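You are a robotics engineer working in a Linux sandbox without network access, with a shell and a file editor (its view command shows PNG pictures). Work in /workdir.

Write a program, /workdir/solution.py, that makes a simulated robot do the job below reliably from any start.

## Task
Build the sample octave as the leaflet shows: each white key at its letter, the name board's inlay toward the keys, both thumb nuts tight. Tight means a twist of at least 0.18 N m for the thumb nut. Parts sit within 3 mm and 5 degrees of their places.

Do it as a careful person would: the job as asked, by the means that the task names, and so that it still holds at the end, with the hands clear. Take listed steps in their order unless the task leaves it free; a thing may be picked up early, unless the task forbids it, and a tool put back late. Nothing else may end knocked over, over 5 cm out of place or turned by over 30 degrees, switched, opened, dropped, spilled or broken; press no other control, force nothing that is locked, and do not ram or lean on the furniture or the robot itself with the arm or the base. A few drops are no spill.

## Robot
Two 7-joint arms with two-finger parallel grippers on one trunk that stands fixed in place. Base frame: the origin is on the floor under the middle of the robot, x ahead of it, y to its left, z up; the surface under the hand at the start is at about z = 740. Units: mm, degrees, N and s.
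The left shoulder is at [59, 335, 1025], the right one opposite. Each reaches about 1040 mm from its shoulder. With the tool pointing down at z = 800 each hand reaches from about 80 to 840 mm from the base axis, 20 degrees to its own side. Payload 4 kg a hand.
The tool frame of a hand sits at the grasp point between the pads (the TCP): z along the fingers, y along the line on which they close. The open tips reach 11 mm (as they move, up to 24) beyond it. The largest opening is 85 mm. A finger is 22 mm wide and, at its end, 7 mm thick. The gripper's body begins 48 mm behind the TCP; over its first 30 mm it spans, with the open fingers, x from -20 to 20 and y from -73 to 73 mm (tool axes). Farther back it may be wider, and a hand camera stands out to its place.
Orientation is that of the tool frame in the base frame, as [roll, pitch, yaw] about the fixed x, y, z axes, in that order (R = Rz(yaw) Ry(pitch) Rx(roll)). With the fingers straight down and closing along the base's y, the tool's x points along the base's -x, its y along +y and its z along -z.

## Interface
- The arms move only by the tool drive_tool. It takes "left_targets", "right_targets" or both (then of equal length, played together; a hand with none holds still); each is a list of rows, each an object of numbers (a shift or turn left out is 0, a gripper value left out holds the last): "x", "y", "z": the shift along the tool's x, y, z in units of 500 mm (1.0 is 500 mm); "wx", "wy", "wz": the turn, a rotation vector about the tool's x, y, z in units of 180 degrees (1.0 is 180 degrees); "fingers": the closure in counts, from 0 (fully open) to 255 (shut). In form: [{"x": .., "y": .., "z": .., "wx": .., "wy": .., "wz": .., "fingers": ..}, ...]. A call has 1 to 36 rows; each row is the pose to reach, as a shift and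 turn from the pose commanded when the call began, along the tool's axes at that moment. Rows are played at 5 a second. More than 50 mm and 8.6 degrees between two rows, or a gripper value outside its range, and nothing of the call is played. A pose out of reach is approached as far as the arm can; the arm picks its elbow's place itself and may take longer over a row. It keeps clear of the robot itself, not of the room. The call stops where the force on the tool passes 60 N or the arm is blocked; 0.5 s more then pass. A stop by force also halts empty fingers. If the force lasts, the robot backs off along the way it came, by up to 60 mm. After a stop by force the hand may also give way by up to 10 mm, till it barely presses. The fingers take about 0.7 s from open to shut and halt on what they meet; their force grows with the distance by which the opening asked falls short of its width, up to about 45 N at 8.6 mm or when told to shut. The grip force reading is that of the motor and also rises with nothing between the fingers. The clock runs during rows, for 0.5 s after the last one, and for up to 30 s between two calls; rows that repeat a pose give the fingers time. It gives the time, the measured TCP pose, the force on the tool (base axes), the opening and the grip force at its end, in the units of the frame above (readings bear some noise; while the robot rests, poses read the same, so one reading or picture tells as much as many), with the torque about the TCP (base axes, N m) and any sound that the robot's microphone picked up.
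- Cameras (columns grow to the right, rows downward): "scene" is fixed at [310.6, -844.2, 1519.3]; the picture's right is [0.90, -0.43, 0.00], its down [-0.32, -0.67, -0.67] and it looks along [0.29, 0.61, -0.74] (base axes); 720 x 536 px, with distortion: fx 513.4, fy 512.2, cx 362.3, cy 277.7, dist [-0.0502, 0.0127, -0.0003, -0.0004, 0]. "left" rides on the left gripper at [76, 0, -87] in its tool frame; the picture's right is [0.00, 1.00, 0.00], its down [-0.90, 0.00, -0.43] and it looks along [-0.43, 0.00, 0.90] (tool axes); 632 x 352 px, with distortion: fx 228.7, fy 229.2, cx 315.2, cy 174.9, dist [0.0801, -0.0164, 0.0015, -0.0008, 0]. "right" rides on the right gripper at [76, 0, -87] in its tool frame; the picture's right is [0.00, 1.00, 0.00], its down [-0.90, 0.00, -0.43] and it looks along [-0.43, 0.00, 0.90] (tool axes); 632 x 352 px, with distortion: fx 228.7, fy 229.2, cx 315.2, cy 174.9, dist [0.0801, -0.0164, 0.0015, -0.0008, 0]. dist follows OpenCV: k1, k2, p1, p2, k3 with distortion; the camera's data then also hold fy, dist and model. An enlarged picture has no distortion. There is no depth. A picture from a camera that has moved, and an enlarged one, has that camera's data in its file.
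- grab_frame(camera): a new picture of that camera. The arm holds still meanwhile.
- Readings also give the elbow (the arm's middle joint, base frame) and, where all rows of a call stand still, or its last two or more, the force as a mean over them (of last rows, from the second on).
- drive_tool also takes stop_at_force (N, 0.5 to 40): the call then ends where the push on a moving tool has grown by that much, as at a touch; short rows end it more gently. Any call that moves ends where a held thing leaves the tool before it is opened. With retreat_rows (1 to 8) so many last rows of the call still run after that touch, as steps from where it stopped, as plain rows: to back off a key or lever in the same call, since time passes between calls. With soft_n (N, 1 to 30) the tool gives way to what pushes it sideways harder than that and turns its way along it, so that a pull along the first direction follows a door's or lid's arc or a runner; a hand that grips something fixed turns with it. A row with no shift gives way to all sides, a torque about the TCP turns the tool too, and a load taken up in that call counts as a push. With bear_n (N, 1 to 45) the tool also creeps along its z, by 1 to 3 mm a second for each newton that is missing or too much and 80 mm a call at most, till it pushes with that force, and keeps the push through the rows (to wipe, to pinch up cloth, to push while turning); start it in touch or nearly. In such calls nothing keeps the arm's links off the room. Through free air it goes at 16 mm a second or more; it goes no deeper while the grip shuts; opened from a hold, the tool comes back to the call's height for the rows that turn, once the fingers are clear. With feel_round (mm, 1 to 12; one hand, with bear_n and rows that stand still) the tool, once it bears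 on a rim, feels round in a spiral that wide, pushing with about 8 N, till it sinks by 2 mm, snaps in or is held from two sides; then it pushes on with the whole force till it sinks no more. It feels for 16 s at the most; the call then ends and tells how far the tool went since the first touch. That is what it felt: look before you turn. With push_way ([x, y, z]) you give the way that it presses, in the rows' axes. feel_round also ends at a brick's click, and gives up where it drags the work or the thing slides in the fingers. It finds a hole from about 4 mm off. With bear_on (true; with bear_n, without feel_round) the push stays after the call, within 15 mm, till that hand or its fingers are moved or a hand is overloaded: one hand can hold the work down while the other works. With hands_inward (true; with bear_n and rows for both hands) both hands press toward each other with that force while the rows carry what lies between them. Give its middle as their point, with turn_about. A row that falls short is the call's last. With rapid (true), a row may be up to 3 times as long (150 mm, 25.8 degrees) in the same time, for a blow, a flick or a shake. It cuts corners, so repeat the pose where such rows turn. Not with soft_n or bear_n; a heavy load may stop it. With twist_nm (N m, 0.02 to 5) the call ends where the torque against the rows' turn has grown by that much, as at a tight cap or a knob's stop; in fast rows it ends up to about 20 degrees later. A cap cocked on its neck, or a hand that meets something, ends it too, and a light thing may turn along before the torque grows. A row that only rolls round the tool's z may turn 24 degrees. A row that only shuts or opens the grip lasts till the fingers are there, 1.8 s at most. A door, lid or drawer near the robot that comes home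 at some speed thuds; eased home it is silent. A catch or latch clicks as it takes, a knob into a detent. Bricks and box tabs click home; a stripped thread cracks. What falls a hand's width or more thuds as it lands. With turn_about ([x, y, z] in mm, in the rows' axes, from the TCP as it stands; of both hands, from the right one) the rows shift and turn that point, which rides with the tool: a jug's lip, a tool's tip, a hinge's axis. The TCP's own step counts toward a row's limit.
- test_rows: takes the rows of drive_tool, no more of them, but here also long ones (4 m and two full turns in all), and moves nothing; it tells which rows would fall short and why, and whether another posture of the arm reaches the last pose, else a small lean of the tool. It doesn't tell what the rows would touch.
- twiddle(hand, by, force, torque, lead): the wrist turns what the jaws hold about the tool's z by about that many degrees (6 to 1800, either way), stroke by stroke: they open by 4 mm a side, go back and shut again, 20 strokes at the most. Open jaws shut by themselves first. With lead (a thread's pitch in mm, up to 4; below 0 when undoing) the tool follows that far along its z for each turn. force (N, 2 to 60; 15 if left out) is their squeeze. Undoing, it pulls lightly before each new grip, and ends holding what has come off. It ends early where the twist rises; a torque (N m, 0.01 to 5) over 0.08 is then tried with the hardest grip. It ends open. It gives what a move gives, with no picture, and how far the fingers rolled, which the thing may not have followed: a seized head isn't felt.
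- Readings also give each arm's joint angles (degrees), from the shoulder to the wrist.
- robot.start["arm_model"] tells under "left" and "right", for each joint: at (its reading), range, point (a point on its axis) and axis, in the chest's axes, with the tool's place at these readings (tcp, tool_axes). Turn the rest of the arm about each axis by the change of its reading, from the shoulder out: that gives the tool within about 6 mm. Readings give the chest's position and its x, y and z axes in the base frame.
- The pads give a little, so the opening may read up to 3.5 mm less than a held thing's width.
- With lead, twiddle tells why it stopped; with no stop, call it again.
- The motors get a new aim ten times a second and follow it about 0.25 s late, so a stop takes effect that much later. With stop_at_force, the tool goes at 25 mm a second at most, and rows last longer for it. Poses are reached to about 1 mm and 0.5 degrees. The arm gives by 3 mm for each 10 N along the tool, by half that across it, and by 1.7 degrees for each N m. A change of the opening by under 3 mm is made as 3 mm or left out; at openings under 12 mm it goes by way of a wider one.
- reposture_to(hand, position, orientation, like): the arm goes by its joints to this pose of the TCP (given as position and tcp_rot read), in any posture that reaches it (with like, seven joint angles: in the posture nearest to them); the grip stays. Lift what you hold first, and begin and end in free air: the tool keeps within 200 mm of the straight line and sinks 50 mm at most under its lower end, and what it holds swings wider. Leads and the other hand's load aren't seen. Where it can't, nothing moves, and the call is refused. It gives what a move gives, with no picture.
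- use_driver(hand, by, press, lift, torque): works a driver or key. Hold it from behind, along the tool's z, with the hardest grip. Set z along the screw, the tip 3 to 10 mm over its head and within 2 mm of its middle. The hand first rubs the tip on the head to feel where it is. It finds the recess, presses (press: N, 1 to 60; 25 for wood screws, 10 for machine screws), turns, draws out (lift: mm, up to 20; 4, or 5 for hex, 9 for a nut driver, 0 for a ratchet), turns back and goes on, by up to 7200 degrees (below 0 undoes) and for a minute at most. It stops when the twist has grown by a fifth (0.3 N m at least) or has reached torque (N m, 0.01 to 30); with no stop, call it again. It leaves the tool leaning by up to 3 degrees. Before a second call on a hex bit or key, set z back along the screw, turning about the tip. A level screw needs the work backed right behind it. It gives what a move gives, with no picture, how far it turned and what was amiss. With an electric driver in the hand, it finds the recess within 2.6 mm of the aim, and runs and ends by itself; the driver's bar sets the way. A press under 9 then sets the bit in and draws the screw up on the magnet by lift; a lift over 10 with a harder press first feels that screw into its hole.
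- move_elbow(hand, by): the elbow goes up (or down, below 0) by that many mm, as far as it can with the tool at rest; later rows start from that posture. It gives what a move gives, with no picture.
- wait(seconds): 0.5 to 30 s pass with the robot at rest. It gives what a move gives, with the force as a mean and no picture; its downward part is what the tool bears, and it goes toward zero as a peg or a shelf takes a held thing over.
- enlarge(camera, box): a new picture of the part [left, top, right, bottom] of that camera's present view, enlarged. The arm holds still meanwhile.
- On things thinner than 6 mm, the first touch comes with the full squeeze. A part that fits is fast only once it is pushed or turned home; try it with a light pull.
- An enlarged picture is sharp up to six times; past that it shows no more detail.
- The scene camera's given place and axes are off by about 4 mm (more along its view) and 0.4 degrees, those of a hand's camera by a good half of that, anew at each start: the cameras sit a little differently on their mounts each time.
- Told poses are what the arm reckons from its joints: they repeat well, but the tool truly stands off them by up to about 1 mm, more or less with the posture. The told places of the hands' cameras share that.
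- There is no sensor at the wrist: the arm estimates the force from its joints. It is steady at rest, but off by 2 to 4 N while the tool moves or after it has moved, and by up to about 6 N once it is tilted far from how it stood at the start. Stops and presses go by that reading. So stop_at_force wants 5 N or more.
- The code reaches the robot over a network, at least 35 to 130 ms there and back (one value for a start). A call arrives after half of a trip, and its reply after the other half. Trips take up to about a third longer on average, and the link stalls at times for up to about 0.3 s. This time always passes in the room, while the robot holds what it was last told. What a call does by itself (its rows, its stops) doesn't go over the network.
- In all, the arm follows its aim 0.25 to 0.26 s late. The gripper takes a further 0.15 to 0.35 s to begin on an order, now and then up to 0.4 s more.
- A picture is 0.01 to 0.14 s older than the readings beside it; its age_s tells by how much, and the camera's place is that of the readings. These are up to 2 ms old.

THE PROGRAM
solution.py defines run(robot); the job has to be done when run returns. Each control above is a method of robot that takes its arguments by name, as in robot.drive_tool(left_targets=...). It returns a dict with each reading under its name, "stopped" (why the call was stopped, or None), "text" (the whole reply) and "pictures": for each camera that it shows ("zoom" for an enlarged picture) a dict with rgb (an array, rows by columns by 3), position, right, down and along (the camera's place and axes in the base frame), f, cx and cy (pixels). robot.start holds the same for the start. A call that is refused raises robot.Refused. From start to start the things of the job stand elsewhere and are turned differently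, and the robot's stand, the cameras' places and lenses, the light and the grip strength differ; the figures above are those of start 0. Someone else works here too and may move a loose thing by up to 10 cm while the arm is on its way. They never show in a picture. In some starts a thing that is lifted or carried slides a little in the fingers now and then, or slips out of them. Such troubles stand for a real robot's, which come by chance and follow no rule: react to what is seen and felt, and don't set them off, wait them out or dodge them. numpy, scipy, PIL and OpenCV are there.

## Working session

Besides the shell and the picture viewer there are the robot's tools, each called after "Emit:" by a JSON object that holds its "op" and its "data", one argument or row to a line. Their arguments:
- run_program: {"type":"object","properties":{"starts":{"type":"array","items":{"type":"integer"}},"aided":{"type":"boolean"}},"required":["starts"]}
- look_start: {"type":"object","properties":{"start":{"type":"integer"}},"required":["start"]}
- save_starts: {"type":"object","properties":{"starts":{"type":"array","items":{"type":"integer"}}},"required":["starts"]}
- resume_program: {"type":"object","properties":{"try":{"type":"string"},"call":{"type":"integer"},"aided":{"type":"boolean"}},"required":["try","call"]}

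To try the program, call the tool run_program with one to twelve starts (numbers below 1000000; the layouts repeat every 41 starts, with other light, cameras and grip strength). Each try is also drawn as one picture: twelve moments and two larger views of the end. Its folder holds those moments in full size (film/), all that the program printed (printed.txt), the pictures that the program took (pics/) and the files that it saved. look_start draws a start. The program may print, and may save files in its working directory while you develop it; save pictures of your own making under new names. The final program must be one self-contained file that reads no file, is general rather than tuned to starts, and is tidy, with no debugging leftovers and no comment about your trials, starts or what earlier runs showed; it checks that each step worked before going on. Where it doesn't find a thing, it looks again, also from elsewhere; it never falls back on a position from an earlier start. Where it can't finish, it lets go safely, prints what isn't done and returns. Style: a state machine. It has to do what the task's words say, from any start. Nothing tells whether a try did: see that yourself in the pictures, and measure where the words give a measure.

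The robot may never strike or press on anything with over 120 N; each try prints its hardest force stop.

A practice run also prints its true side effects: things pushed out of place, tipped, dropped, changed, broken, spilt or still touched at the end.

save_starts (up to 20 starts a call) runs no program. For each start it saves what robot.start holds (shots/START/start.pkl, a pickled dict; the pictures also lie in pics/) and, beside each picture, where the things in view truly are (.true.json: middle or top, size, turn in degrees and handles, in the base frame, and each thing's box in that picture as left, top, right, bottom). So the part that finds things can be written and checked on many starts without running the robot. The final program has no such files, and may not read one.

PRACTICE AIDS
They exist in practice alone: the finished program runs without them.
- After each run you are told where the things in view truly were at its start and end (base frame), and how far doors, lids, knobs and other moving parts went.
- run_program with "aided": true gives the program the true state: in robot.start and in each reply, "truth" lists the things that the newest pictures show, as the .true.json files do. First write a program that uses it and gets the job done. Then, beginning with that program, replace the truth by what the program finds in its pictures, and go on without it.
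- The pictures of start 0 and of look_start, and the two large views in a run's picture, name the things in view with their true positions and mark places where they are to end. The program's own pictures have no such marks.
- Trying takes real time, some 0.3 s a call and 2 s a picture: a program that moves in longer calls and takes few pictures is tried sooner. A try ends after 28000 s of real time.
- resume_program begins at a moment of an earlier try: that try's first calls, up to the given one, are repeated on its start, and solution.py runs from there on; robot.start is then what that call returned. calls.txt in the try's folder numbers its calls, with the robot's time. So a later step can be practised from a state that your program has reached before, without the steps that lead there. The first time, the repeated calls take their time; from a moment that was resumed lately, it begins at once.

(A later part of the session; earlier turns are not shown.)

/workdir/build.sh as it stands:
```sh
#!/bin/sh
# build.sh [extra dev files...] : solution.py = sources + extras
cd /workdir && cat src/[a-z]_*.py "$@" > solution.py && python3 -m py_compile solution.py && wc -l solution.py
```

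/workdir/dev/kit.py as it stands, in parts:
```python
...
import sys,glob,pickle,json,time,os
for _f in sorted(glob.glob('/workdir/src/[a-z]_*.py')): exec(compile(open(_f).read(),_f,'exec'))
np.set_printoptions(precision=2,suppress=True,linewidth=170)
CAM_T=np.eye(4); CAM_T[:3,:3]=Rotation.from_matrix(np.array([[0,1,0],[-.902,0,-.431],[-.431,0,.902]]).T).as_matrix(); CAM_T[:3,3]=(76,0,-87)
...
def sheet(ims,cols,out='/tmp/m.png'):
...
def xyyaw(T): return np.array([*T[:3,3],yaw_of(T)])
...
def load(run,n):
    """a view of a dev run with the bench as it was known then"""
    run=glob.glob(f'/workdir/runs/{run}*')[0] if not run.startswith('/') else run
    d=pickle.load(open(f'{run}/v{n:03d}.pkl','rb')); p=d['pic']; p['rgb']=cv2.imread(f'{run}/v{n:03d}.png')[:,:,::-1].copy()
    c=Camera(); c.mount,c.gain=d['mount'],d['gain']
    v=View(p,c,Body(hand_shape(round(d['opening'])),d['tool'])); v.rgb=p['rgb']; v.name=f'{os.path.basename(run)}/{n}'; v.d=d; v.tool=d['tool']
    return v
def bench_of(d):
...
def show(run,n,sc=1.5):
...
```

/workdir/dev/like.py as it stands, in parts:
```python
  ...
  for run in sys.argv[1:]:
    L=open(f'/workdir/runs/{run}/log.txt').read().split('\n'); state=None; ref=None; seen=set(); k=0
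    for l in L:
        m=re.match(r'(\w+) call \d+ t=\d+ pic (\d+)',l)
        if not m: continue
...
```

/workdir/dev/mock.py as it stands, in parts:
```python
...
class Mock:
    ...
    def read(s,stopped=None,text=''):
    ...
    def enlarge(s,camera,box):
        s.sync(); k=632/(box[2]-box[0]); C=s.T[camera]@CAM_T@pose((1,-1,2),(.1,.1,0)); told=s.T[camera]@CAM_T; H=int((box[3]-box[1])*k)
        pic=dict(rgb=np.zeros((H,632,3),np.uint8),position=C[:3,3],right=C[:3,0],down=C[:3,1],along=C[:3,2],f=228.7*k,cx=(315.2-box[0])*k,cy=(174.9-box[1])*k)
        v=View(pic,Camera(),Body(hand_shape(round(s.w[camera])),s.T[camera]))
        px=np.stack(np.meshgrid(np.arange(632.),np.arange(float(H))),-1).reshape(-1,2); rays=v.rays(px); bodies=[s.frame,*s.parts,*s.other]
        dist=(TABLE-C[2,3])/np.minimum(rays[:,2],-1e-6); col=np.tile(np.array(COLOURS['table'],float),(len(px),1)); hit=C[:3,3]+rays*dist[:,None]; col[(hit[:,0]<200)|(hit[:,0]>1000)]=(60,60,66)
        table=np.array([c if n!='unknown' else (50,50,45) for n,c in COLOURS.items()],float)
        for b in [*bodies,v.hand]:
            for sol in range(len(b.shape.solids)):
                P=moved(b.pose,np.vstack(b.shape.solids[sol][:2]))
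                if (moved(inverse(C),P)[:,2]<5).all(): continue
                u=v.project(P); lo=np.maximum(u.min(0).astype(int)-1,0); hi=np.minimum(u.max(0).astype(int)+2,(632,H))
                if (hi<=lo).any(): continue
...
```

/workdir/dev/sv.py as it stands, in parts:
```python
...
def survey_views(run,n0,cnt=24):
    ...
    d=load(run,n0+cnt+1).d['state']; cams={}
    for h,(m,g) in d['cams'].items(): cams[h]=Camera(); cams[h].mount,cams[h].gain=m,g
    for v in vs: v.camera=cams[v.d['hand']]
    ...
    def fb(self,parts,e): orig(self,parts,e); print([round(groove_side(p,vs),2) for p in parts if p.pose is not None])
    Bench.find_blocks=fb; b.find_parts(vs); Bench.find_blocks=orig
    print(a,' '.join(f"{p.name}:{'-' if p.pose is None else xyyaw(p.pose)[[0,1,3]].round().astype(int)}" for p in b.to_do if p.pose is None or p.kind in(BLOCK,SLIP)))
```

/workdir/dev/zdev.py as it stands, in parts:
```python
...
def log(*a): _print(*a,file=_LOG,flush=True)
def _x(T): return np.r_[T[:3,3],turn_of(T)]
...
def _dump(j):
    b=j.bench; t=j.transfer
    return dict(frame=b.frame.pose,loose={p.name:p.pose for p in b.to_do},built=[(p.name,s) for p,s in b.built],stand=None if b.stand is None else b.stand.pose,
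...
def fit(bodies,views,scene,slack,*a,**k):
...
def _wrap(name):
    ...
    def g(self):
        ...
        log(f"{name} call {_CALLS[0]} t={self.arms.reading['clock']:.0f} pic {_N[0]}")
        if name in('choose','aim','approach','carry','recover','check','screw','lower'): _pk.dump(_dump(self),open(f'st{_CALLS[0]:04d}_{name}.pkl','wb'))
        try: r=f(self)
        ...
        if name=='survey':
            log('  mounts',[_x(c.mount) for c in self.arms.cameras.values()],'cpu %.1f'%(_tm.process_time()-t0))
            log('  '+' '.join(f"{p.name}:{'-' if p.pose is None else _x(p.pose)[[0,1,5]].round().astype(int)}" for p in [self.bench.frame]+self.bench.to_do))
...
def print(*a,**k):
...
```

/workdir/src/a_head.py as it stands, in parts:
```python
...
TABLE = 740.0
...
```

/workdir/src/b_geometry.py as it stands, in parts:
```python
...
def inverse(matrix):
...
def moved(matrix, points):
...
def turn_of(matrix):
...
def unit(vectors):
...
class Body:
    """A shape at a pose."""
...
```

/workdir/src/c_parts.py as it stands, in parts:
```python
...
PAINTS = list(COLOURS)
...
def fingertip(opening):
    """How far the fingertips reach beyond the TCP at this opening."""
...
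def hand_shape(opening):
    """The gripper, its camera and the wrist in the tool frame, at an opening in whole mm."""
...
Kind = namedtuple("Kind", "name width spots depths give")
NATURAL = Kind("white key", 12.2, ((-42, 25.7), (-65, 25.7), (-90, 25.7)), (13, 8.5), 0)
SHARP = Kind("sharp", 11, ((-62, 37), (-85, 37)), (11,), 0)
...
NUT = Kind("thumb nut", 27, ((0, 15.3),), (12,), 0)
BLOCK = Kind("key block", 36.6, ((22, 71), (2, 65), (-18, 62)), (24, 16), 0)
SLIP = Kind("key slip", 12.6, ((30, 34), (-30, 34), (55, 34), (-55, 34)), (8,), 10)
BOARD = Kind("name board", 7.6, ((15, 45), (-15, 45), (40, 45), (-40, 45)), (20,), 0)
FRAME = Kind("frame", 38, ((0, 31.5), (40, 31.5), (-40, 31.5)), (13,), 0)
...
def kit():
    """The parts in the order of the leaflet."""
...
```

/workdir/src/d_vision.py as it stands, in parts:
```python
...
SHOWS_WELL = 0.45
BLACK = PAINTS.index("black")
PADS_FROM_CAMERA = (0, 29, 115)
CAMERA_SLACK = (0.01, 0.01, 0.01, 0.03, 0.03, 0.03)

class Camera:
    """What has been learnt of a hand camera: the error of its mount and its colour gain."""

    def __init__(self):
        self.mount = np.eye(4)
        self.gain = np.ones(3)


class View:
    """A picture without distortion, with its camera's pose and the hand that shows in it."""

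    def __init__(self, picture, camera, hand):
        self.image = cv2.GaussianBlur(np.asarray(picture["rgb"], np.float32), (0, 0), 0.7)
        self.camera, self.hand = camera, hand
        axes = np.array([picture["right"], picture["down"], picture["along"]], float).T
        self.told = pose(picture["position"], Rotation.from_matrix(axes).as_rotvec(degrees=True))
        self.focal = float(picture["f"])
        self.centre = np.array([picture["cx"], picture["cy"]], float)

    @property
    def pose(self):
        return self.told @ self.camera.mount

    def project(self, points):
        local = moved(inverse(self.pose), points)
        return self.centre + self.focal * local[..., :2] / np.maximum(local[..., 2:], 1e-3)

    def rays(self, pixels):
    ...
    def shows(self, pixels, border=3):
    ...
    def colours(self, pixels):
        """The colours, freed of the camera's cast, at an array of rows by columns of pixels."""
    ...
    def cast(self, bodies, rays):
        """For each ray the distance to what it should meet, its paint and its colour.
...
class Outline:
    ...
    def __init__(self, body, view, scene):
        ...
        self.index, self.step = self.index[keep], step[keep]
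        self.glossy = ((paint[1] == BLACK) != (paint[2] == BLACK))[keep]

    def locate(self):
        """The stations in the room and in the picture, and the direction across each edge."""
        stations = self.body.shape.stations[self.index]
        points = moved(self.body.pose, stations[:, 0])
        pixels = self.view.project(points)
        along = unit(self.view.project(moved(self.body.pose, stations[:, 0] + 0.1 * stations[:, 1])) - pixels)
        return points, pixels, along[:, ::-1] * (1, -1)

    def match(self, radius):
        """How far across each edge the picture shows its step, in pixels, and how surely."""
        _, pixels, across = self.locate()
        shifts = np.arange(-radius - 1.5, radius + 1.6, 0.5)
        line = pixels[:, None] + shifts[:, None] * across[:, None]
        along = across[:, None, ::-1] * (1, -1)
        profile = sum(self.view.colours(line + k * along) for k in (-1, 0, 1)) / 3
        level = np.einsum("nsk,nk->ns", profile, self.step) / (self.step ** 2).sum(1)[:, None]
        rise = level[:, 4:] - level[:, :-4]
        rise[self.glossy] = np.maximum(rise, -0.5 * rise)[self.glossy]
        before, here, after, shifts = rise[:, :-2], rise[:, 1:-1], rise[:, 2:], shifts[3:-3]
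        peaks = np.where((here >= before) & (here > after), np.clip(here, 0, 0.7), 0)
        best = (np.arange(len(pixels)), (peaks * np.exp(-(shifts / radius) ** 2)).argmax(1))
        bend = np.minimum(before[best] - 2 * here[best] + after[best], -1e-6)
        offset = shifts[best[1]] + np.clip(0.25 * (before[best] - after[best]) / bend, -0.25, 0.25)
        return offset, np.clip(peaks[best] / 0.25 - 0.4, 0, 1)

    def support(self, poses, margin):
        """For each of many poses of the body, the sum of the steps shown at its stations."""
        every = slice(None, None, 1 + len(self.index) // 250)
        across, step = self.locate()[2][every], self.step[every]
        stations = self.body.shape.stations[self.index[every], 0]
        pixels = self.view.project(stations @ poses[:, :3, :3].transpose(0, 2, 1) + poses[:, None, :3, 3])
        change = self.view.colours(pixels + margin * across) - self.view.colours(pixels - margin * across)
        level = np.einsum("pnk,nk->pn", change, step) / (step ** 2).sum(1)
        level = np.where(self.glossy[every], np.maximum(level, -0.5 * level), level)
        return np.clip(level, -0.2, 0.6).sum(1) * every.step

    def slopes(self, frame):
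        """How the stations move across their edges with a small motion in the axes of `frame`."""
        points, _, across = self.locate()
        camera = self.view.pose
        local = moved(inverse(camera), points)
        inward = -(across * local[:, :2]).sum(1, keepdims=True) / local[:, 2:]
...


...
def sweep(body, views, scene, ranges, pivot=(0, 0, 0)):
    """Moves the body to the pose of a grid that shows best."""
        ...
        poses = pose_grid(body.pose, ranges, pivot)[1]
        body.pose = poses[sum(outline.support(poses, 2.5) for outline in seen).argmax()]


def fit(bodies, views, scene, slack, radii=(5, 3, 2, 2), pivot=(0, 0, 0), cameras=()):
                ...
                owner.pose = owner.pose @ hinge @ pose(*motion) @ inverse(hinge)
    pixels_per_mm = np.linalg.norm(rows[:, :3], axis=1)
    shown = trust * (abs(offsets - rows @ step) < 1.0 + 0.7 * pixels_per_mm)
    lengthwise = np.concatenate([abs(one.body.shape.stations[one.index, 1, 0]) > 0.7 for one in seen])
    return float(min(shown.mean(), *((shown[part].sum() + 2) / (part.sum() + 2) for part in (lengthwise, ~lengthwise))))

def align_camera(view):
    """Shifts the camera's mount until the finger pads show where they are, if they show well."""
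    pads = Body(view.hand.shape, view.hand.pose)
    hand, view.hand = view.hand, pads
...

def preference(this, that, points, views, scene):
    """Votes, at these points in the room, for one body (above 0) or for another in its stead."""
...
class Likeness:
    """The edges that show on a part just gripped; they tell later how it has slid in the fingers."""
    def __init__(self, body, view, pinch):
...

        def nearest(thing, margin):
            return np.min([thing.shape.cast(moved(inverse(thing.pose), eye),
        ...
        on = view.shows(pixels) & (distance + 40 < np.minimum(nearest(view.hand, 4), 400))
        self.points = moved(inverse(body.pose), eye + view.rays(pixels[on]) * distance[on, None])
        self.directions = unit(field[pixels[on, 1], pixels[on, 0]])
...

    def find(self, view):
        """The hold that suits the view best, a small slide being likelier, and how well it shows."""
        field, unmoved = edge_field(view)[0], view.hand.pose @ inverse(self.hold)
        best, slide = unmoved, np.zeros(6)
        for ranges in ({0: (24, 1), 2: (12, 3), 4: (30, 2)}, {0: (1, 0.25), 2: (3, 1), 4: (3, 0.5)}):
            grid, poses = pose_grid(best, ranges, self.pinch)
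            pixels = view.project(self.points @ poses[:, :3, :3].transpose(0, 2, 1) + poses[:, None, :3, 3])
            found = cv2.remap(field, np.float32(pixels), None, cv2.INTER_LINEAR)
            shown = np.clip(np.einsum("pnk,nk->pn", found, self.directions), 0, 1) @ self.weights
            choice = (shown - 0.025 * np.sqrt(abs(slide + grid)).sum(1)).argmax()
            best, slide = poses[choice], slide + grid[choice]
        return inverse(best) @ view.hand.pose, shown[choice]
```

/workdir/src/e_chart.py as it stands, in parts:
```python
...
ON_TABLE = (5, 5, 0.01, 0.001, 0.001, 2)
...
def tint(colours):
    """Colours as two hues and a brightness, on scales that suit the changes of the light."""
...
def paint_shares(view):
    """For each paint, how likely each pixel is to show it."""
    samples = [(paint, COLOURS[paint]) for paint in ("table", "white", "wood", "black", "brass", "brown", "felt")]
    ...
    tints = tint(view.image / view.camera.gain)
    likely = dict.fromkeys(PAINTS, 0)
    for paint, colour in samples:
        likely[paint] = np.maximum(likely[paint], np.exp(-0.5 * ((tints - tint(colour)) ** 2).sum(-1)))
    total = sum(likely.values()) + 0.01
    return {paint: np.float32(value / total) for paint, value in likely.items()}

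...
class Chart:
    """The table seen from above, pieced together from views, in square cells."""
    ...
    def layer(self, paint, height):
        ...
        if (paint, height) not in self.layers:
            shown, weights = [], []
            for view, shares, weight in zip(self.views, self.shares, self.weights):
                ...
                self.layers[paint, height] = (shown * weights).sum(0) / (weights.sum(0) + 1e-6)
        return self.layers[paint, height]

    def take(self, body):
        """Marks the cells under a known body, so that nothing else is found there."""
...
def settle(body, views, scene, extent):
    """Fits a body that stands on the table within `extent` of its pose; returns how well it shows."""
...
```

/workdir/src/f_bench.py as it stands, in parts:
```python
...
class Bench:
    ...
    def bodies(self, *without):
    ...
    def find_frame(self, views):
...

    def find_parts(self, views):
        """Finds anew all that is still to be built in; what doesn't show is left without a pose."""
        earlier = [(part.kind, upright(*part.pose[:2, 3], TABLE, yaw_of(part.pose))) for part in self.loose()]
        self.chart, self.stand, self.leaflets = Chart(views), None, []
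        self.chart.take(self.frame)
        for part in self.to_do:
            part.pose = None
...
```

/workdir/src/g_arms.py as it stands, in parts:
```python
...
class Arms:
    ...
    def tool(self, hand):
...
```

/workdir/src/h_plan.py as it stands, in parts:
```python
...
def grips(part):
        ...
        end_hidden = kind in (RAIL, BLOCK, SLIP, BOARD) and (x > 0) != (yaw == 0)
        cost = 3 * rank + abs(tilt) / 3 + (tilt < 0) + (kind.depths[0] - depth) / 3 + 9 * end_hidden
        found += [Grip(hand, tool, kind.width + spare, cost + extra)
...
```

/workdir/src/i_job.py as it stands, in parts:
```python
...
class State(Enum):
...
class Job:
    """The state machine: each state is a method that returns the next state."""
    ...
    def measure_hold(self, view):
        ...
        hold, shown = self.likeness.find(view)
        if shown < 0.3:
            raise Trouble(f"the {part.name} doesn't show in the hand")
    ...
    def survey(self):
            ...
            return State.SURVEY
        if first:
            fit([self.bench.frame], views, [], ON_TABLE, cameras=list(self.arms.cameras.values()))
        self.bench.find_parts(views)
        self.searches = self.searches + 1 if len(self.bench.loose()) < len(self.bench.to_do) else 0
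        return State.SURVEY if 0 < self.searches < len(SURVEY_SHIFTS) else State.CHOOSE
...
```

View /tmp/m.png

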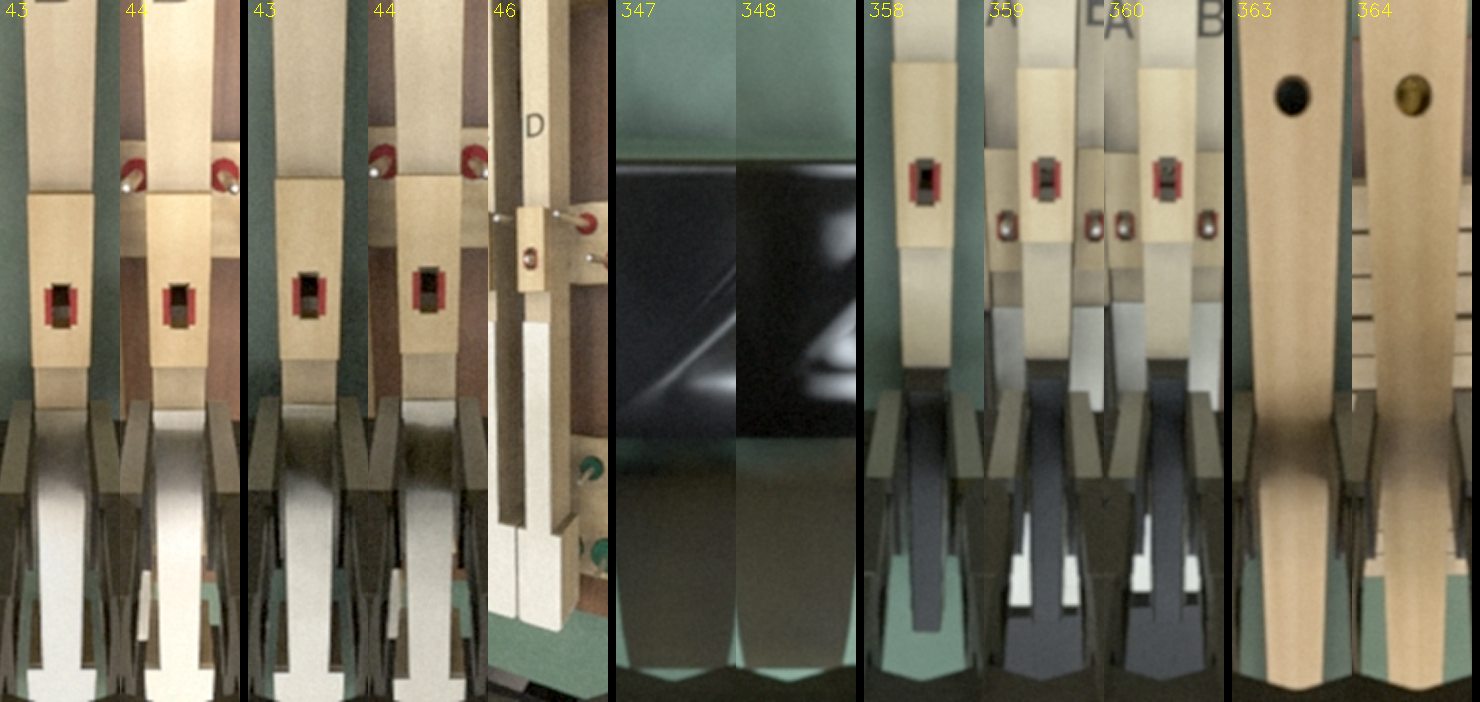

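```bash
cd /workdir && cat > dev/ed.py <<'EOF'
def sub(p,old,new):
    s=open(p).read(); assert s.count(old)==1,(p,old,s.count(old)); open(p,'w').write(s.replace(old,new))
def between(p,a,b,new):
    s=open(p).read(); i=s.index(a); j=s.index(b,i) if b else len(s); open(p,'w').write(s[:i]+new+s[j:])
G,P,V,C,B,A,L,J=('/workdir/src/'+n+'.py' for n in('b_geometry','c_parts','d_vision','e_chart','f_bench','g_arms','h_plan','i_job')); Z='/workdir/dev/zdev.py'
EOF
python3 - <<'EOF'
exec(open('/workdir/dev/ed.py').read())
sub(V,'''BLACK = PAINTS.index("black")
''','''BLACK, BRASS = PAINTS.index("black"), PAINTS.index("brass")
''')
sub(V,'''        self.glossy = ((paint[1] == BLACK) != (paint[2] == BLACK))[keep]
''','''        self.glossy = ((paint[1] != paint[2]) & np.isin(paint[1:], (BLACK, BRASS)).any(0))[keep]
''')
between(V,'    def locate(self):','    def slopes(self','''    def locate(self):
        """The stations in the room and in the picture, and a pace across each edge.

        The pace is a pixel, or more from so near that the errors of the model would show.
        """
        stations = self.body.shape.stations[self.index]
        points = moved(self.body.pose, stations[:, 0])
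        pixels = self.view.project(points)
        along = unit(self.view.project(moved(self.body.pose, stations[:, 0] + 0.1 * stations[:, 1])) - pixels)
        pace = np.hypot(1, 0.5 * self.view.focal / np.linalg.norm(points - self.view.pose[:3, 3], axis=1))
        return points, pixels, along[:, ::-1] * (1, -1) * pace[:, None]

    def rise(self, before, after, which):
        """The share of its step that each station shows; a glossy part may show any colour."""
        step = self.step[which]
        share = np.einsum("pnk,nk->pn", after - before, step) / (step ** 2).sum(1)
        contrast = np.linalg.norm(np.log((after + 20) / (before + 20)), axis=2) / 1.8
        return np.where(self.glossy[which], np.maximum(share, contrast), share)

    def match(self, radius):
        """How many paces across each edge the picture shows its step, and how surely."""
        _, pixels, across = self.locate()
        shifts = np.arange(-radius - 1.5, radius + 1.6, 0.5)
        line, along = pixels + shifts[:, None, None] * across, across[:, ::-1] * (1, -1)
        profile = sum(self.view.colours(line + k * along) for k in (-1, 0, 1)) / 3
        rise = self.rise(profile[:-4], profile[4:], slice(None)).T
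        before, here, after, shifts = rise[:, :-2], rise[:, 1:-1], rise[:, 2:], shifts[3:-3]
        peaks = np.where((here >= before) & (here > after), np.clip(here, 0, 0.7), 0)
        best = (np.arange(len(pixels)), (peaks * np.exp(-(shifts / radius) ** 2)).argmax(1))
        bend = np.minimum(before[best] - 2 * here[best] + after[best], -1e-6)
        offset = shifts[best[1]] + np.clip(0.25 * (before[best] - after[best]) / bend, -0.25, 0.25)
        return offset, np.clip(peaks[best] / 0.25 - 0.4, 0, 1)

    def support(self, poses):
        """For each of many poses of the body, the sum of the steps shown at its stations."""
        every = slice(None, None, 1 + len(self.index) // 250)
        margin, stations = 2.1 * self.locate()[2][every], self.body.shape.stations[self.index[every], 0]
        pixels = self.view.project(stations @ poses[:, :3, :3].transpose(0, 2, 1) + poses[:, None, :3, 3])
        rise = self.rise(self.view.colours(pixels - margin), self.view.colours(pixels + margin), every)
        return np.clip(rise, -0.2, 0.6).sum(1) * every.step

''')
sub(V,'''        camera = self.view.pose
''','''        camera, across = self.view.pose, across / (across ** 2).sum(1, keepdims=True)
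''')
sub(V,'outline.support(poses, 2.5)','outline.support(poses)')
sub(V,'''    pixels_per_mm = np.linalg.norm(rows[:, :3], axis=1)
    shown = trust * (abs(offsets - rows @ step) < 1.0 + 0.7 * pixels_per_mm)
''','''    shown = trust * (abs(offsets - rows @ step) < 1.3)
''')
between(V,'        def nearest(thing','        self.points =','''        def around(thing, margin):
            """The distances and the paints that the rays through and round the pixels meet on a body."""
            hits = [thing.shape.cast(moved(inverse(thing.pose), eye),
                                     view.rays(pixels + margin * np.array(shift)) @ thing.pose[:3, :3])[:2]
                    for shift in ((0, 0), (1, 0), (-1, 0), (0, 1), (0, -1))]
            return np.transpose(hits, (1, 0, 2))

        distance = around(body, 2)[0].min(0)
        highlight = (around(body, 4)[1] == BLACK).all(0)
        on = view.shows(pixels) & ~highlight & (distance + 40 < np.minimum(around(view.hand, 4)[0].min(0), 400))
''')
sub(V,'''        """The hold that suits the view best, a small slide being likelier, and how well it shows."""''','''        """The hold that suits the view best; no slide, or one straight down, is the likelier."""''')
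sub(V,'''{0: (24, 1), 2: (12, 3), 4: (30, 2)}, {0: (1, 0.25), 2: (3, 1), 4: (3, 0.5)}''','''{0: (16, 1), 2: (18, 1.5), 4: (20, 2)}, {0: (1, 0.25), 2: (1.5, 0.5), 4: (2, 0.5)}''')
sub(V,'''            choice = (shown - 0.025 * np.sqrt(abs(slide + grid)).sum(1)).argmax()
''','''            doubt = np.sqrt(abs(slide + grid)) @ (0.06, 0, 0.02, 0, 0.06, 0) + 0.03 * np.maximum(slide + grid, 0)[:, 2]
            choice = (shown - doubt).argmax()
''')
sub(V,'''        self.image = cv2.GaussianBlur(np.asarray(picture["rgb"], np.float32), (0, 0), 0.7)
''','''        self.image = cv2.GaussianBlur(np.asarray(picture["rgb"], np.float32), (0, 0), 0.7)
''')
sub(C,'''    return {paint: np.float32(value / total) for paint, value in likely.items()}''','''    return {paint: np.uint8(255 * value / total) for paint, value in likely.items()}''')
sub(C,'''    """For each paint, how likely each pixel is to show it."""''','''    """For each paint, how likely each pixel is to show it, from 0 to 255."""''')
sub(C,'''    likely = dict.fromkeys(PAINTS, 0)
''','''    likely = {}
''')
sub(C,'''np.maximum(likely[paint], np.exp(-0.5 * ((tints - tint(colour)) ** 2).sum(-1)))''','''np.maximum(likely.get(paint, 0), np.exp(-0.5 * ((tints - tint(colour)) ** 2).sum(-1)))''')
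between(C,'            shown, weights = [], []','        return self.layers[paint, height]','''            best, total, weights = np.zeros((3, *self.SIZE), np.float32)
            plane = np.array([[0, self.CELL, self.CORNER[0]], [self.CELL, 0, self.CORNER[1]],
                              [0, 0, TABLE + height], [0, 0, 1]])
            for view, shares, weight in zip(self.views, self.shares, self.weights):
                lens = np.array([[view.focal, 0, view.centre[0]], [0, view.focal, view.centre[1]], [0, 0, 1]])
                shown, weight = (cv2.warpPerspective(image, lens @ inverse(view.pose)[:3] @ plane, self.SIZE[::-1],
                                                     flags=cv2.INTER_LINEAR | cv2.WARP_INVERSE_MAP)
                                 for image in (shares[paint], weight))
                np.maximum(best, shown * (weight > 1e-4), out=best)
                total += shown * weight
                weights += weight
            self.layers[paint, height] = (best if paint == "table" else total / (weights + 1e-6)) / 255
''')
sub(B,'''        self.chart, self.stand, self.leaflets = Chart(views), None, []
        self.chart.take(self.frame)
''','''        self.stand, self.leaflets = None, []
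''')
sub(B,'    def find_parts(self, views):','    def find_parts(self):')
sub(J,'self.bench.find_parts(views)','self.bench.find_parts()')
sub(J,'''        if first:
            fit([self.bench.frame], views, [], ON_TABLE, cameras=list(self.arms.cameras.values()))
''','''        if first:
            fit([self.bench.frame], views, [], ON_TABLE, cameras=list(self.arms.cameras.values()))
            self.bench.find_frame(views)
''')
sub(J,'shown < 0.3','shown < 0.15')
sub(P,'(-90, 25.7)), (13, 8.5), 0)','(-90, 25.7)), (21, 13, 8.5), 0)')
sub(P,'(-18, 62)), (24, 16), 0)','(-18, 62)), (28, 18), 0)')
sub(P,'(-40, 45)), (20,), 0)','(-40, 45)), (23,), 0)')
sub(L,'(kind.depths[0] - depth) / 3','(kind.depths[0] - depth) / 4')
EOF
sed -i 's/b.find_parts(vs)/b.find_parts()/' dev/sv.py
cat > /tmp/t.py <<'EOF'
__name__='x'
exec(open('/workdir/dev/sv.py').read())
import resource,re
t=time.time(); vs,b=survey_views('019_start57',2,32); b.find_frame(vs); b.find_parts(); print(time.time()-t,resource.getrusage(0).ru_maxrss/1e3,[p.name for p in b.to_do if p.pose is None])
for run in('019_start46','019_start57'):
  ref=None
  for l in open(f'/workdir/runs/{run}/log.txt'):
    m=re.match(r'(\w+) call \d+ t=\d+ pic (\d+)',l)
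    if not m: continue
    st,n=m.group(1),int(m.group(2))+1
    if st not in('grip','aim','approach') or n>402: continue
    v=load(run,n); s=v.d['state']
    if s['transfer'] is None: continue
    if st=='approach': 
        b=bench_of(s); p=b.parts.get(s['transfer'][0],b.frame); print('\n',p.name[:10],n,'hover %.2f'%settle(p,[v],b.bodies(),6),end=' ')
    if st=='grip':
        T=p.pose; print('grip %.2f'%settle(p,[v],b.bodies(),2),(inverse(T)@p.pose)[:2,3].round(1),end=' '); pinch=moved(s['transfer'][1][1],(0,0,fingertip(p.kind.width)-5)); ref=Likeness(p,v,pinch)
    if st=='aim':
        h,q=ref.find(v); D=inverse(pose(pinch))@ref.hold@inverse(h)@pose(pinch); print('like %.2f'%q,np.r_[D[[0,2],3],turn_of(D)[1]].round(1),end=' ')
print(resource.getrusage(0).ru_maxrss/1e3)
EOF
python3 /tmp/t.py
```

```text
35.61167883872986 440.652 []

 frame 35 hover 0.73 grip 0.57 [0.4 0.3] 
 key C 38 hover 1.00 grip 0.68 [0.1 0.6] like 0.68 [ 0. -0.  0.] 
 key D 42 hover 1.00 grip 0.92 [0.9 0.6] like 0.63 [-0.  -3.5 -0. ] 
 treble key 47 hover 0.88 grip 0.84 [0.1 0.6] 
 treble key 81 hover 0.88 grip 0.79 [ 0.8 -0.3] like 0.52 [1.3 0.  0. ] 
 frame 35 hover 0.93 grip 0.69 [-0.2  0.3] 
 key C 38 hover 1.00 grip 0.84 [ 0.2 -0.5] like 0.71 [ 0. -0.  0.] 
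 key D 42 hover 1.00 grip 0.74 [-0.  -0.3] like 0.57 [-0. -5.  0.] 
 treble key 48 hover 0.78 grip 0.71 [-0.1 -0.1] 
 treble key 82 hover 0.78 grip 0.72 [0.2 0.3] 
 treble key 116 hover 0.85 grip 0.78 [-0.4 -0. ] like 0.42 [ 0. -2.  0.] 
 key E 215 hover 1.00 grip 0.99 [ 0.2 -0.2] 
 key E 249 hover 1.00 grip 0.93 [0.1 0.7] 
 key E 283 hover 1.00 grip 0.93 [ 0.1 -0.2] like 0.67 [0. 0. 0.] 
 sharp 1 287 hover 0.65 grip 0.83 [ 0.1 -0.1] like 0.66 [ 0. -0. -0.] 
 sharp 2 291 hover 0.73 grip 0.74 [-0.4 -0.1] like 0.62 [ 0.  0. -0.] 
 key F 295 hover 1.00 grip 0.94 [ 0.2 -0.3] like 0.63 [ 0.  -0.5  0. ] like 0.59 [-0.7  0.   0. ] 
 key G 300 hover 1.00 grip 0.72 [ 0.4 -0. ] like 0.64 [ 0. -0.  0.] 
 key A 304 hover 1.00 grip 0.71 [ 0.3 -0.3] like 0.71 [-0.2  0.  -0. ] 
 key B 308 hover 1.00 grip 0.67 [0.1 0.3] 
 key B 342 hover 1.00 grip 0.68 [0.  0.5] like 0.64 [ 0.  0. -0.] 
 bass key b 346 hover 0.57 grip 0.60 [ 0.9 -0.6] like 0.56 [-1.2  0.  -0. ] 
 sharp 3 349 hover 0.80 grip 0.82 [ 0.1 -0.7] like 0.64 [-0.  0. -0.] 
 sharp 4 353 hover 0.74 grip 0.78 [-0.4 -0.4] like 0.62 [-0.  0. -0.] 
 sharp 5 357 hover 0.74 grip 0.78 [ 0.1 -0.2] like 0.72 [-0.5 -7.  -0. ] 
 stop rail 362 hover 1.00 grip 0.89 [0.4 0.3] like 0.33 [-0.8  0.  -0. ] 
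 left thumb 366 hover 0.82 grip 0.58 [0.6 0.5] 
 left thumb 400 hover 0.84 grip 0.55 [0.4 0.6] 1110.132
```

```bash
cd /workdir && python3 - <<'EOF'
exec(open('/workdir/dev/ed.py').read())
between(V,'            pixels = view.project(self.points @ poses','            doubt =','''            shown = np.concatenate([self.shown(view, field, some) for some in np.array_split(poses, 20)])
''')
sub(V,'''    def find(self, view):
        """The hold''','''    def shown(self, view, field, poses):
        """For each of many poses of the part, the share of its edges that the view shows."""
        pixels = view.project(self.points @ poses[:, :3, :3].transpose(0, 2, 1) + poses[:, None, :3, 3])
        found = cv2.remap(field, np.float32(pixels), None, cv2.INTER_LINEAR)
        return np.clip(np.einsum("pnk,nk->pn", found, self.directions), 0, 1) @ self.weights

    def find(self, view):
        """The hold''')
EOF
cat > /tmp/t.py <<'EOF'
exec(open('/workdir/dev/kit.py').read())
ims=[]
for run,a in(('019_start57',347),('019_start46',82),('019_start57',117)):
    v=load(run,a); s=v.d['state']; b=bench_of(s); p=b.parts[s['transfer'][0]]; settle(p,[v],b.bodies(),2); ref=Likeness(p,v,np.zeros(3)); w=load(run,a+1)
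    for vv in (v,w):
        im=cv2.resize(np.uint8(255*(vv.rgb[:,:,::-1]/255)**.6),None,fx=2,fy=2,interpolation=cv2.INTER_CUBIC)
        for u,wy in zip(vv.project(moved(vv.tool@inverse(ref.hold),ref.points)),ref.directions): 
            if wy[0]<0 and int(u[0])%4==0: cv2.circle(im,tuple(np.round((u+.5)*2-.5).astype(int)),1,(255,0,255),-1)
        ims.append(im[120:520,im.shape[1]//2-140:im.shape[1]//2+150])
sheet(ims,6)
EOF
python3 /tmp/t.py
```

```text
(no output)
```

View /tmp/m.png

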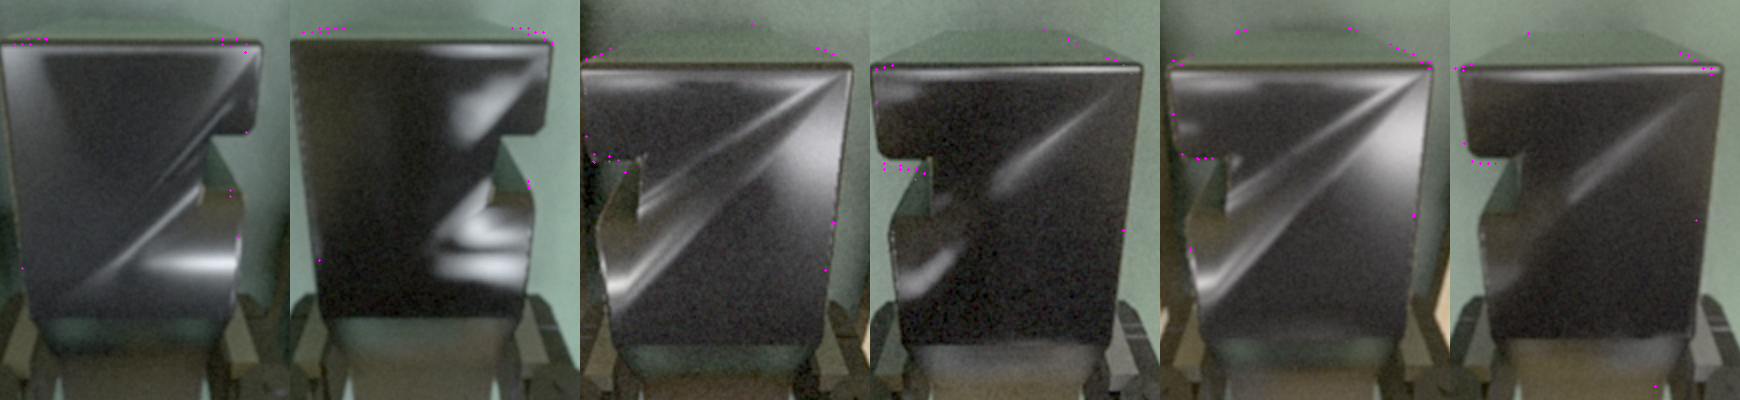

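```bash
cd /workdir && cat > /tmp/t.py <<'EOF'
exec(open('/workdir/dev/kit.py').read())
import re
S=pickle.load(open('/workdir/shots/16/start.pkl','rb')); print(S['pictures'].keys(), {k:v for k,v in S['pictures']['left'].items() if k!='rgb'}, S['left_position'],S['left_tcp_rot'])
run='019_start57'; R={}
for l in open(f'/workdir/runs/{run}/log.txt'):
    m=re.match(r'(\w+) call \d+ t=\d+ pic (\d+)',l)
    if m and m.group(1) in('approach','grip','aim','check'):
        v=load(run,int(m.group(2))+1); R.setdefault((v.d['hand'],m.group(1)),[]).append(inverse(v.tool)@v.told)
for k,L in sorted(R.items()):
    X=np.array([np.r_[T[:3,3],turn_of(inverse(CAM_T)@T)] for T in L]); print(k,len(L),np.median(X,0),'max dev',abs(X-np.median(X,0)).max(0))
EOF
python3 /tmp/t.py
```

```text
dict_keys(['scene', 'right', 'left']) {'position': array([ 398.4,  266.8, 1091.9]), 'right': array([0., 1., 0.]), 'down': array([ 0.9 , -0.  ,  0.43]), 'along': array([ 0.43,  0.  , -0.9 ]), 'f': 228.7, 'cx': 315.2, 'cy': 174.9, 'fy': 229.2, 'dist': array([ 0.08, -0.02,  0.  , -0.  ,  0.  ]), 'model': 'radial', 'age_s': 0.047} [473.1, 267.6, 1005.2] [179.9, 0.0, 179.9]
('left', 'aim') 7 [ 75.73   1.26 -86.96   0.12  -0.03   0.11] max dev [1.28 1.25 0.23 0.06 0.07 0.05]
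('left', 'approach') 8 [ 75.72   1.09 -86.78   0.11  -0.01   0.11] max dev [1.22 1.36 0.44 0.03 0.05 0.06]
('left', 'check') 6 [ 75.71   1.15 -86.24   0.04  -0.     0.1 ] max dev [0.22 0.19 0.21 0.04 0.06 0.06]
('left', 'grip') 8 [ 75.86   1.25 -86.8    0.11  -0.02   0.1 ] max dev [0.85 1.57 0.24 0.08 0.08 0.03]
('right', 'aim') 9 [ 75.57  -0.49 -87.67   0.06  -0.03   0.1 ] max dev [0.81 0.68 0.29 0.08 0.06 0.04]
('right', 'approach') 19 [ 75.52  -0.77 -87.6    0.11  -0.02   0.1 ] max dev [0.35 0.4  0.6  0.07 0.06 0.05]
('right', 'check') 7 [ 75.68  -0.61 -87.12   0.13   0.01   0.08] max dev [1.24 0.5  1.19 0.05 0.04 0.1 ]
('right', 'grip') 19 [ 75.51  -0.65 -87.61   0.09  -0.     0.11] max dev [0.35 0.36 0.3  0.06 0.06 0.06]
```

```bash
cd /workdir && cat > /tmp/t.py <<'EOF'
exec(open('/workdir/dev/kit.py').read())
import re
for run in('019_start57','019_start46','018_start3'):
  R={}
  for l in open(f'/workdir/runs/{run}/log.txt'):
    m=re.match(r'(\w+) call \d+ t=\d+ pic (\d+)',l)
    if m and m.group(1) in('approach','grip','aim','check'):
        try: v=load(run,int(m.group(2))+1)
        except: continue
        R.setdefault(v.d['hand'],[]).append((v.tool,v.told,m.group(1)))
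  for k,L in sorted(R.items()):
    A=np.vstack([np.c_[T[:3,:3],np.eye(3)] for T,C,_ in L]); y=np.concatenate([C[:3,3]-T[:3,3] for T,C,_ in L])
    x=np.linalg.lstsq(A,y,rcond=1e-2)[0]; r=(y-A@x).reshape(-1,3); print(run,k,len(L),x,'rms',r.std(0),'max',abs(r).max(0))
    if run=='019_start57' and k=='left':
        for T,C,s in L[:16]: print('    ',s[:4],xyyaw(T@np.diag([1,-1,-1,1])).round(),(inverse(T)@C)[:3,3])
EOF
python3 /tmp/t.py
```

```text
019_start57 left 29 [ 75.61  -0.05 -86.77   0.12  -1.3    0.06] rms [0.18 0.18 0.16] max [0.46 0.51 0.32]
     appr [700.  41. 842. -94.] [ 76.94  -0.27 -86.33]
     grip [701.  40. 781. -94.] [ 76.71  -0.31 -86.58]
     appr [613. 300. 837.  -0.] [ 75.95   1.34 -86.83]
     grip [614. 300. 776.  -1.] [ 75.87   1.47 -86.83]
     aim [403. 119. 853.  -4.] [ 75.72   1.58 -86.96]
     chec [413. 167. 907.  -0.] [ 75.74   1.   -86.07]
     appr [659. 338. 853.  -1.] [ 75.64   1.08 -86.87]
     grip [657. 338. 790.  -1.] [ 75.8    1.21 -87.04]
     aim [398. 107. 868.  -4.] [ 76.01   1.16 -87.  ]
     chec [416. 155. 906.   4.] [ 75.49   0.95 -86.32]
     appr [669. 217. 839.  -2.] [ 75.31   1.53 -86.73]
     grip [668. 217. 777.  -2.] [ 75.6    1.05 -86.6 ]
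     aim [396.  23. 854.  -3.] [ 75.74   1.53 -87.  ]
     chec [386.  71. 903.   4.] [ 75.82   1.29 -86.35]
     appr [655. 380. 838.  -0.] [ 75.82   1.28 -86.67]
     grip [655. 380. 776.  -1.] [ 76.08   1.3  -87.03]
019_start57 right 54 [ 75.52   0.12 -87.02   0.01   0.82   0.6 ] rms [0.16 0.19 0.24] max [0.31 0.48 1.15]
019_start46 left 4 [ 55.8   14.5  -90.04  20.77  13.44  -3.13] rms [0.19 0.18 0.11] max [0.31 0.28 0.18]
019_start46 right 11 [ 75.87   0.   -86.76  -0.6    0.35   0.71] rms [0.16 0.06 0.22] max [0.32 0.13 0.4 ]
018_start3 left 22 [ 74.85   0.6  -86.76   1.    -0.66   0.11] rms [0.14 0.18 0.22] max [0.24 0.41 0.8 ]
018_start3 right 49 [ 75.69   0.07 -87.11  -0.19   0.73   0.43] rms [0.18 0.17 0.14] max [0.36 0.35 0.38]
```

```bash
cd /workdir && python3 - <<'EOF'
exec(open('/workdir/dev/ed.py').read())
between(V,'class Camera:','    def project(self','''class Camera:
    """What has been learnt of a hand camera: its pose on the tool and its colour gain."""

    def __init__(self):
        self.mount = None
        self.gain = np.ones(3)


class View:
    """A picture without distortion, with its camera and the hand that bears it and shows in it."""

    def __init__(self, picture, camera, hand):
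        self.image = cv2.GaussianBlur(np.asarray(picture["rgb"], np.float32), (0, 0), 0.7)
        self.camera, self.hand, self.tool = camera, hand, hand.pose
        self.focal = float(picture["f"])
        self.centre = np.array([picture["cx"], picture["cy"]], float)
        if camera.mount is None:
            axes = Rotation.from_matrix(np.transpose([picture["right"], picture["down"], picture["along"]]))
            camera.mount = inverse(self.tool) @ pose(picture["position"], axes.as_rotvec(degrees=True))

    @property
    def pose(self):
        return self.tool @ self.camera.mount

''')
between(V,'    pads = Body(view.hand.shape','def preference','''    pads = view.hand
    sweep(pads, [view], [], {0: (8, 1), 1: (6, 1), 2: (9, 1)})
    if fit([pads], [view], [], (4, 4, 4, 0.01, 0.01, 0.01)) < SHOWS_WELL:
        return False
    view.camera.mount = inverse(pads.pose) @ view.pose
    return True


''')
s=open(V).read().replace('view.hand.pose','view.tool'); open(V,'w').write(s)
s=open(J).read().replace('view.hand.pose','view.tool'); open(J,'w').write(s)
between(V,'        def around(thing','        self.points =','''        def around(thing, margin):
            """What the rays through and round the pixels meet on a body."""
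            return map(np.array, zip(*(
                thing.shape.cast(moved(inverse(thing.pose), eye), view.rays(pixels + shift) @ thing.pose[:3, :3])
                for shift in margin * np.array([(0, 0), (1, 0), (-1, 0), (0, 1), (0, -1)]))))

        distance, to_hand = next(around(body, 2)).min(0), next(around(view.hand, 4)).min(0)
        _, paints, normals = around(body, 4)
        highlight = (paints == BLACK).all(0) & (normals == normals[0]).all((0, 2))
        on = view.shows(pixels) & ~highlight & (distance + 40 < np.minimum(to_hand, 400))
''')
K='/workdir/dev/kit.py'
sub(K,'''    v=View(p,c,Body(hand_shape(round(d['opening'])),d['tool'])); v.rgb=p['rgb']; v.name=f'{os.path.basename(run)}/{n}'; v.d=d; v.tool=d['tool']
''','''    if np.linalg.norm(c.mount[:3,3])<30: c.mount=inverse(d['tool'])@pose(p['position'],Rotation.from_matrix(np.transpose([p['right'],p['down'],p['along']])).as_rotvec(degrees=True))@c.mount
    v=View(p,c,Body(hand_shape(round(d['opening'])),d['tool'])); v.rgb=p['rgb']; v.name=f'{os.path.basename(run)}/{n}'; v.d=d
''')
sub('/workdir/dev/sv.py',"cams[h].mount,cams[h].gain=m,g","cams[h].mount,cams[h].gain=(CAM_T@m if np.linalg.norm(m[:3,3])<30 else m),g")
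sub('/workdir/dev/mock.py',"v=View(pic,Camera(),","v=View(pic,Camera(),")
sub(Z,"log('  mounts',[_x(c.mount) for c in self.arms.cameras.values()],","log('  mounts',[_x(c.mount) for c in self.arms.cameras.values()],'rss',__import__('resource').getrusage(0).ru_maxrss//1000,")
EOF
cat > dev/late.py <<'EOF'

_kit=kit
def kit():
    parts=_kit()
    return parts[12:]+parts[:12]
_choose=Job.choose
def _choose2(self):
    if self.bench.to_do[0].kind is NATURAL: return State.FINISH
    return _choose(self)
Job.choose=_choose2
EOF
./build.sh dev/zdev.py dev/late.py && python3 dev/mock.py runs/016_start5/st0050_choose.pkl slide:2:0:0 stop:3; grep -v "^   fit\|call " /tmp/mock/log.txt | cut -c1-170 | tail -22
```

```text
1736 solution.py
stop rail: shown 0.98 error 0.6 [-0.2 -0.   0.2]
== left thumb nut right at [ 752.88 -571.14   -2.5 ] grip [ 0.06  0.   26.81] z [ 0.14  0.   -0.99] flip False cost 2.7 to [ 660.   -640.     90.18] table 0 cpu 0.4
   feel from [-0.24  0.41 62.  ] [ 0.23 -0.   -1.64] to [-0. -0.  0.] [ 0. -0.  0.] F [0 0 0] w 41.09
   hold [0.19 0.03 0.   0.   0.   2.24] w 26.094627865820666 J [0, 0, 0, 0, 0, 0, 0]
   like v044 135 q 0.96 slid [ 0.  0. -0.]
   feel from [ 0. -0. 12.] [-0. -0. -0.] to [ 0. -0.  0.] [0. 0. 0.] F [0 0 0] w 26.094627865820666
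== left thumb nut right at [ 660.   -640.     90.18] grip [ 0.    0.   26.57] z [ 0.  0. -1.] flip True cost 0.0 to [601.26  -7.09 135.18] seat 0 cpu 0.1
   feel from [-0.04  0.15 62.  ] [-0.   -0.   -0.89] to [0. 0. 0.] [-0.  0.  0.] F [0 0 0] w 41.09
   hold [-0.04 -0.03 -0.    0.    0.    2.02] w 26.301844158470804 J [0, 0, 0, 0, 0, 0, 0]
   like v047 135 q 0.96 slid [ 0.  0. -0.]
   feel from [ 0.  0. 14.] [-0.  0. -0.] to [-0.  0. -0.] [0. 0. 0.] F [0 0 0] w 26.301844158470804
left thumb nut: shown 1.00 error 0.2 [ 0.2 -0.   0.1]
== right thumb nut right at [ 979.16 -475.78   -5.85] grip [-10.6   0.   26.3] z [ 0.74  0.   -0.67] flip False cost 16.0 to [ 740.   -200.     90.14] table 0 cpu 0.4
   feel from [-0.71  0.05 62.  ] [ 1.38 -0.   -1.25] to [0. 0. 0.] [ 0. -0. -0.] F [0 0 0] w 41.09
   hold [-0.08 -0.03  0.    0.   -0.   -0.64] w 26.61874579558291 J [0, 0, 0, 0, 0, 0, 0]
   like v051 98 q 0.93 slid [ 0. -0.  0.]
   feel from [ 0.  0. 12.] [-0. -0. -0.] to [0. 0. 0.] [-0. -0. -0.] F [0 0 0] w 26.61874579558291
== right thumb nut right at [ 740.   -200.     90.14] grip [ 0.    0.   26.57] z [ 0.  0. -1.] flip True cost 0.0 to [ 601.9  -212.34   90.14] seat 0 cpu 0.4
   feel from [-0.02  0.11 62.  ] [-0.   -0.   -1.61] to [0. 0. 0.] [-0. -0.  0.] F [0 0 0] w 41.09
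   hold [-0.03 -0.21  0.    0.    0.   -1.68] w 26.47020585932443 J [0, 0, 0, 0, 0, 0, 0]
   like v054 133 q 0.96 slid [ 0.  0. -0.]
   feel from [-0. -0. 14.] [-0. -0.  0.] to [0. 0. 0.] [-0. -0.  0.] F [0 0 0] w 26.47020585932443
```

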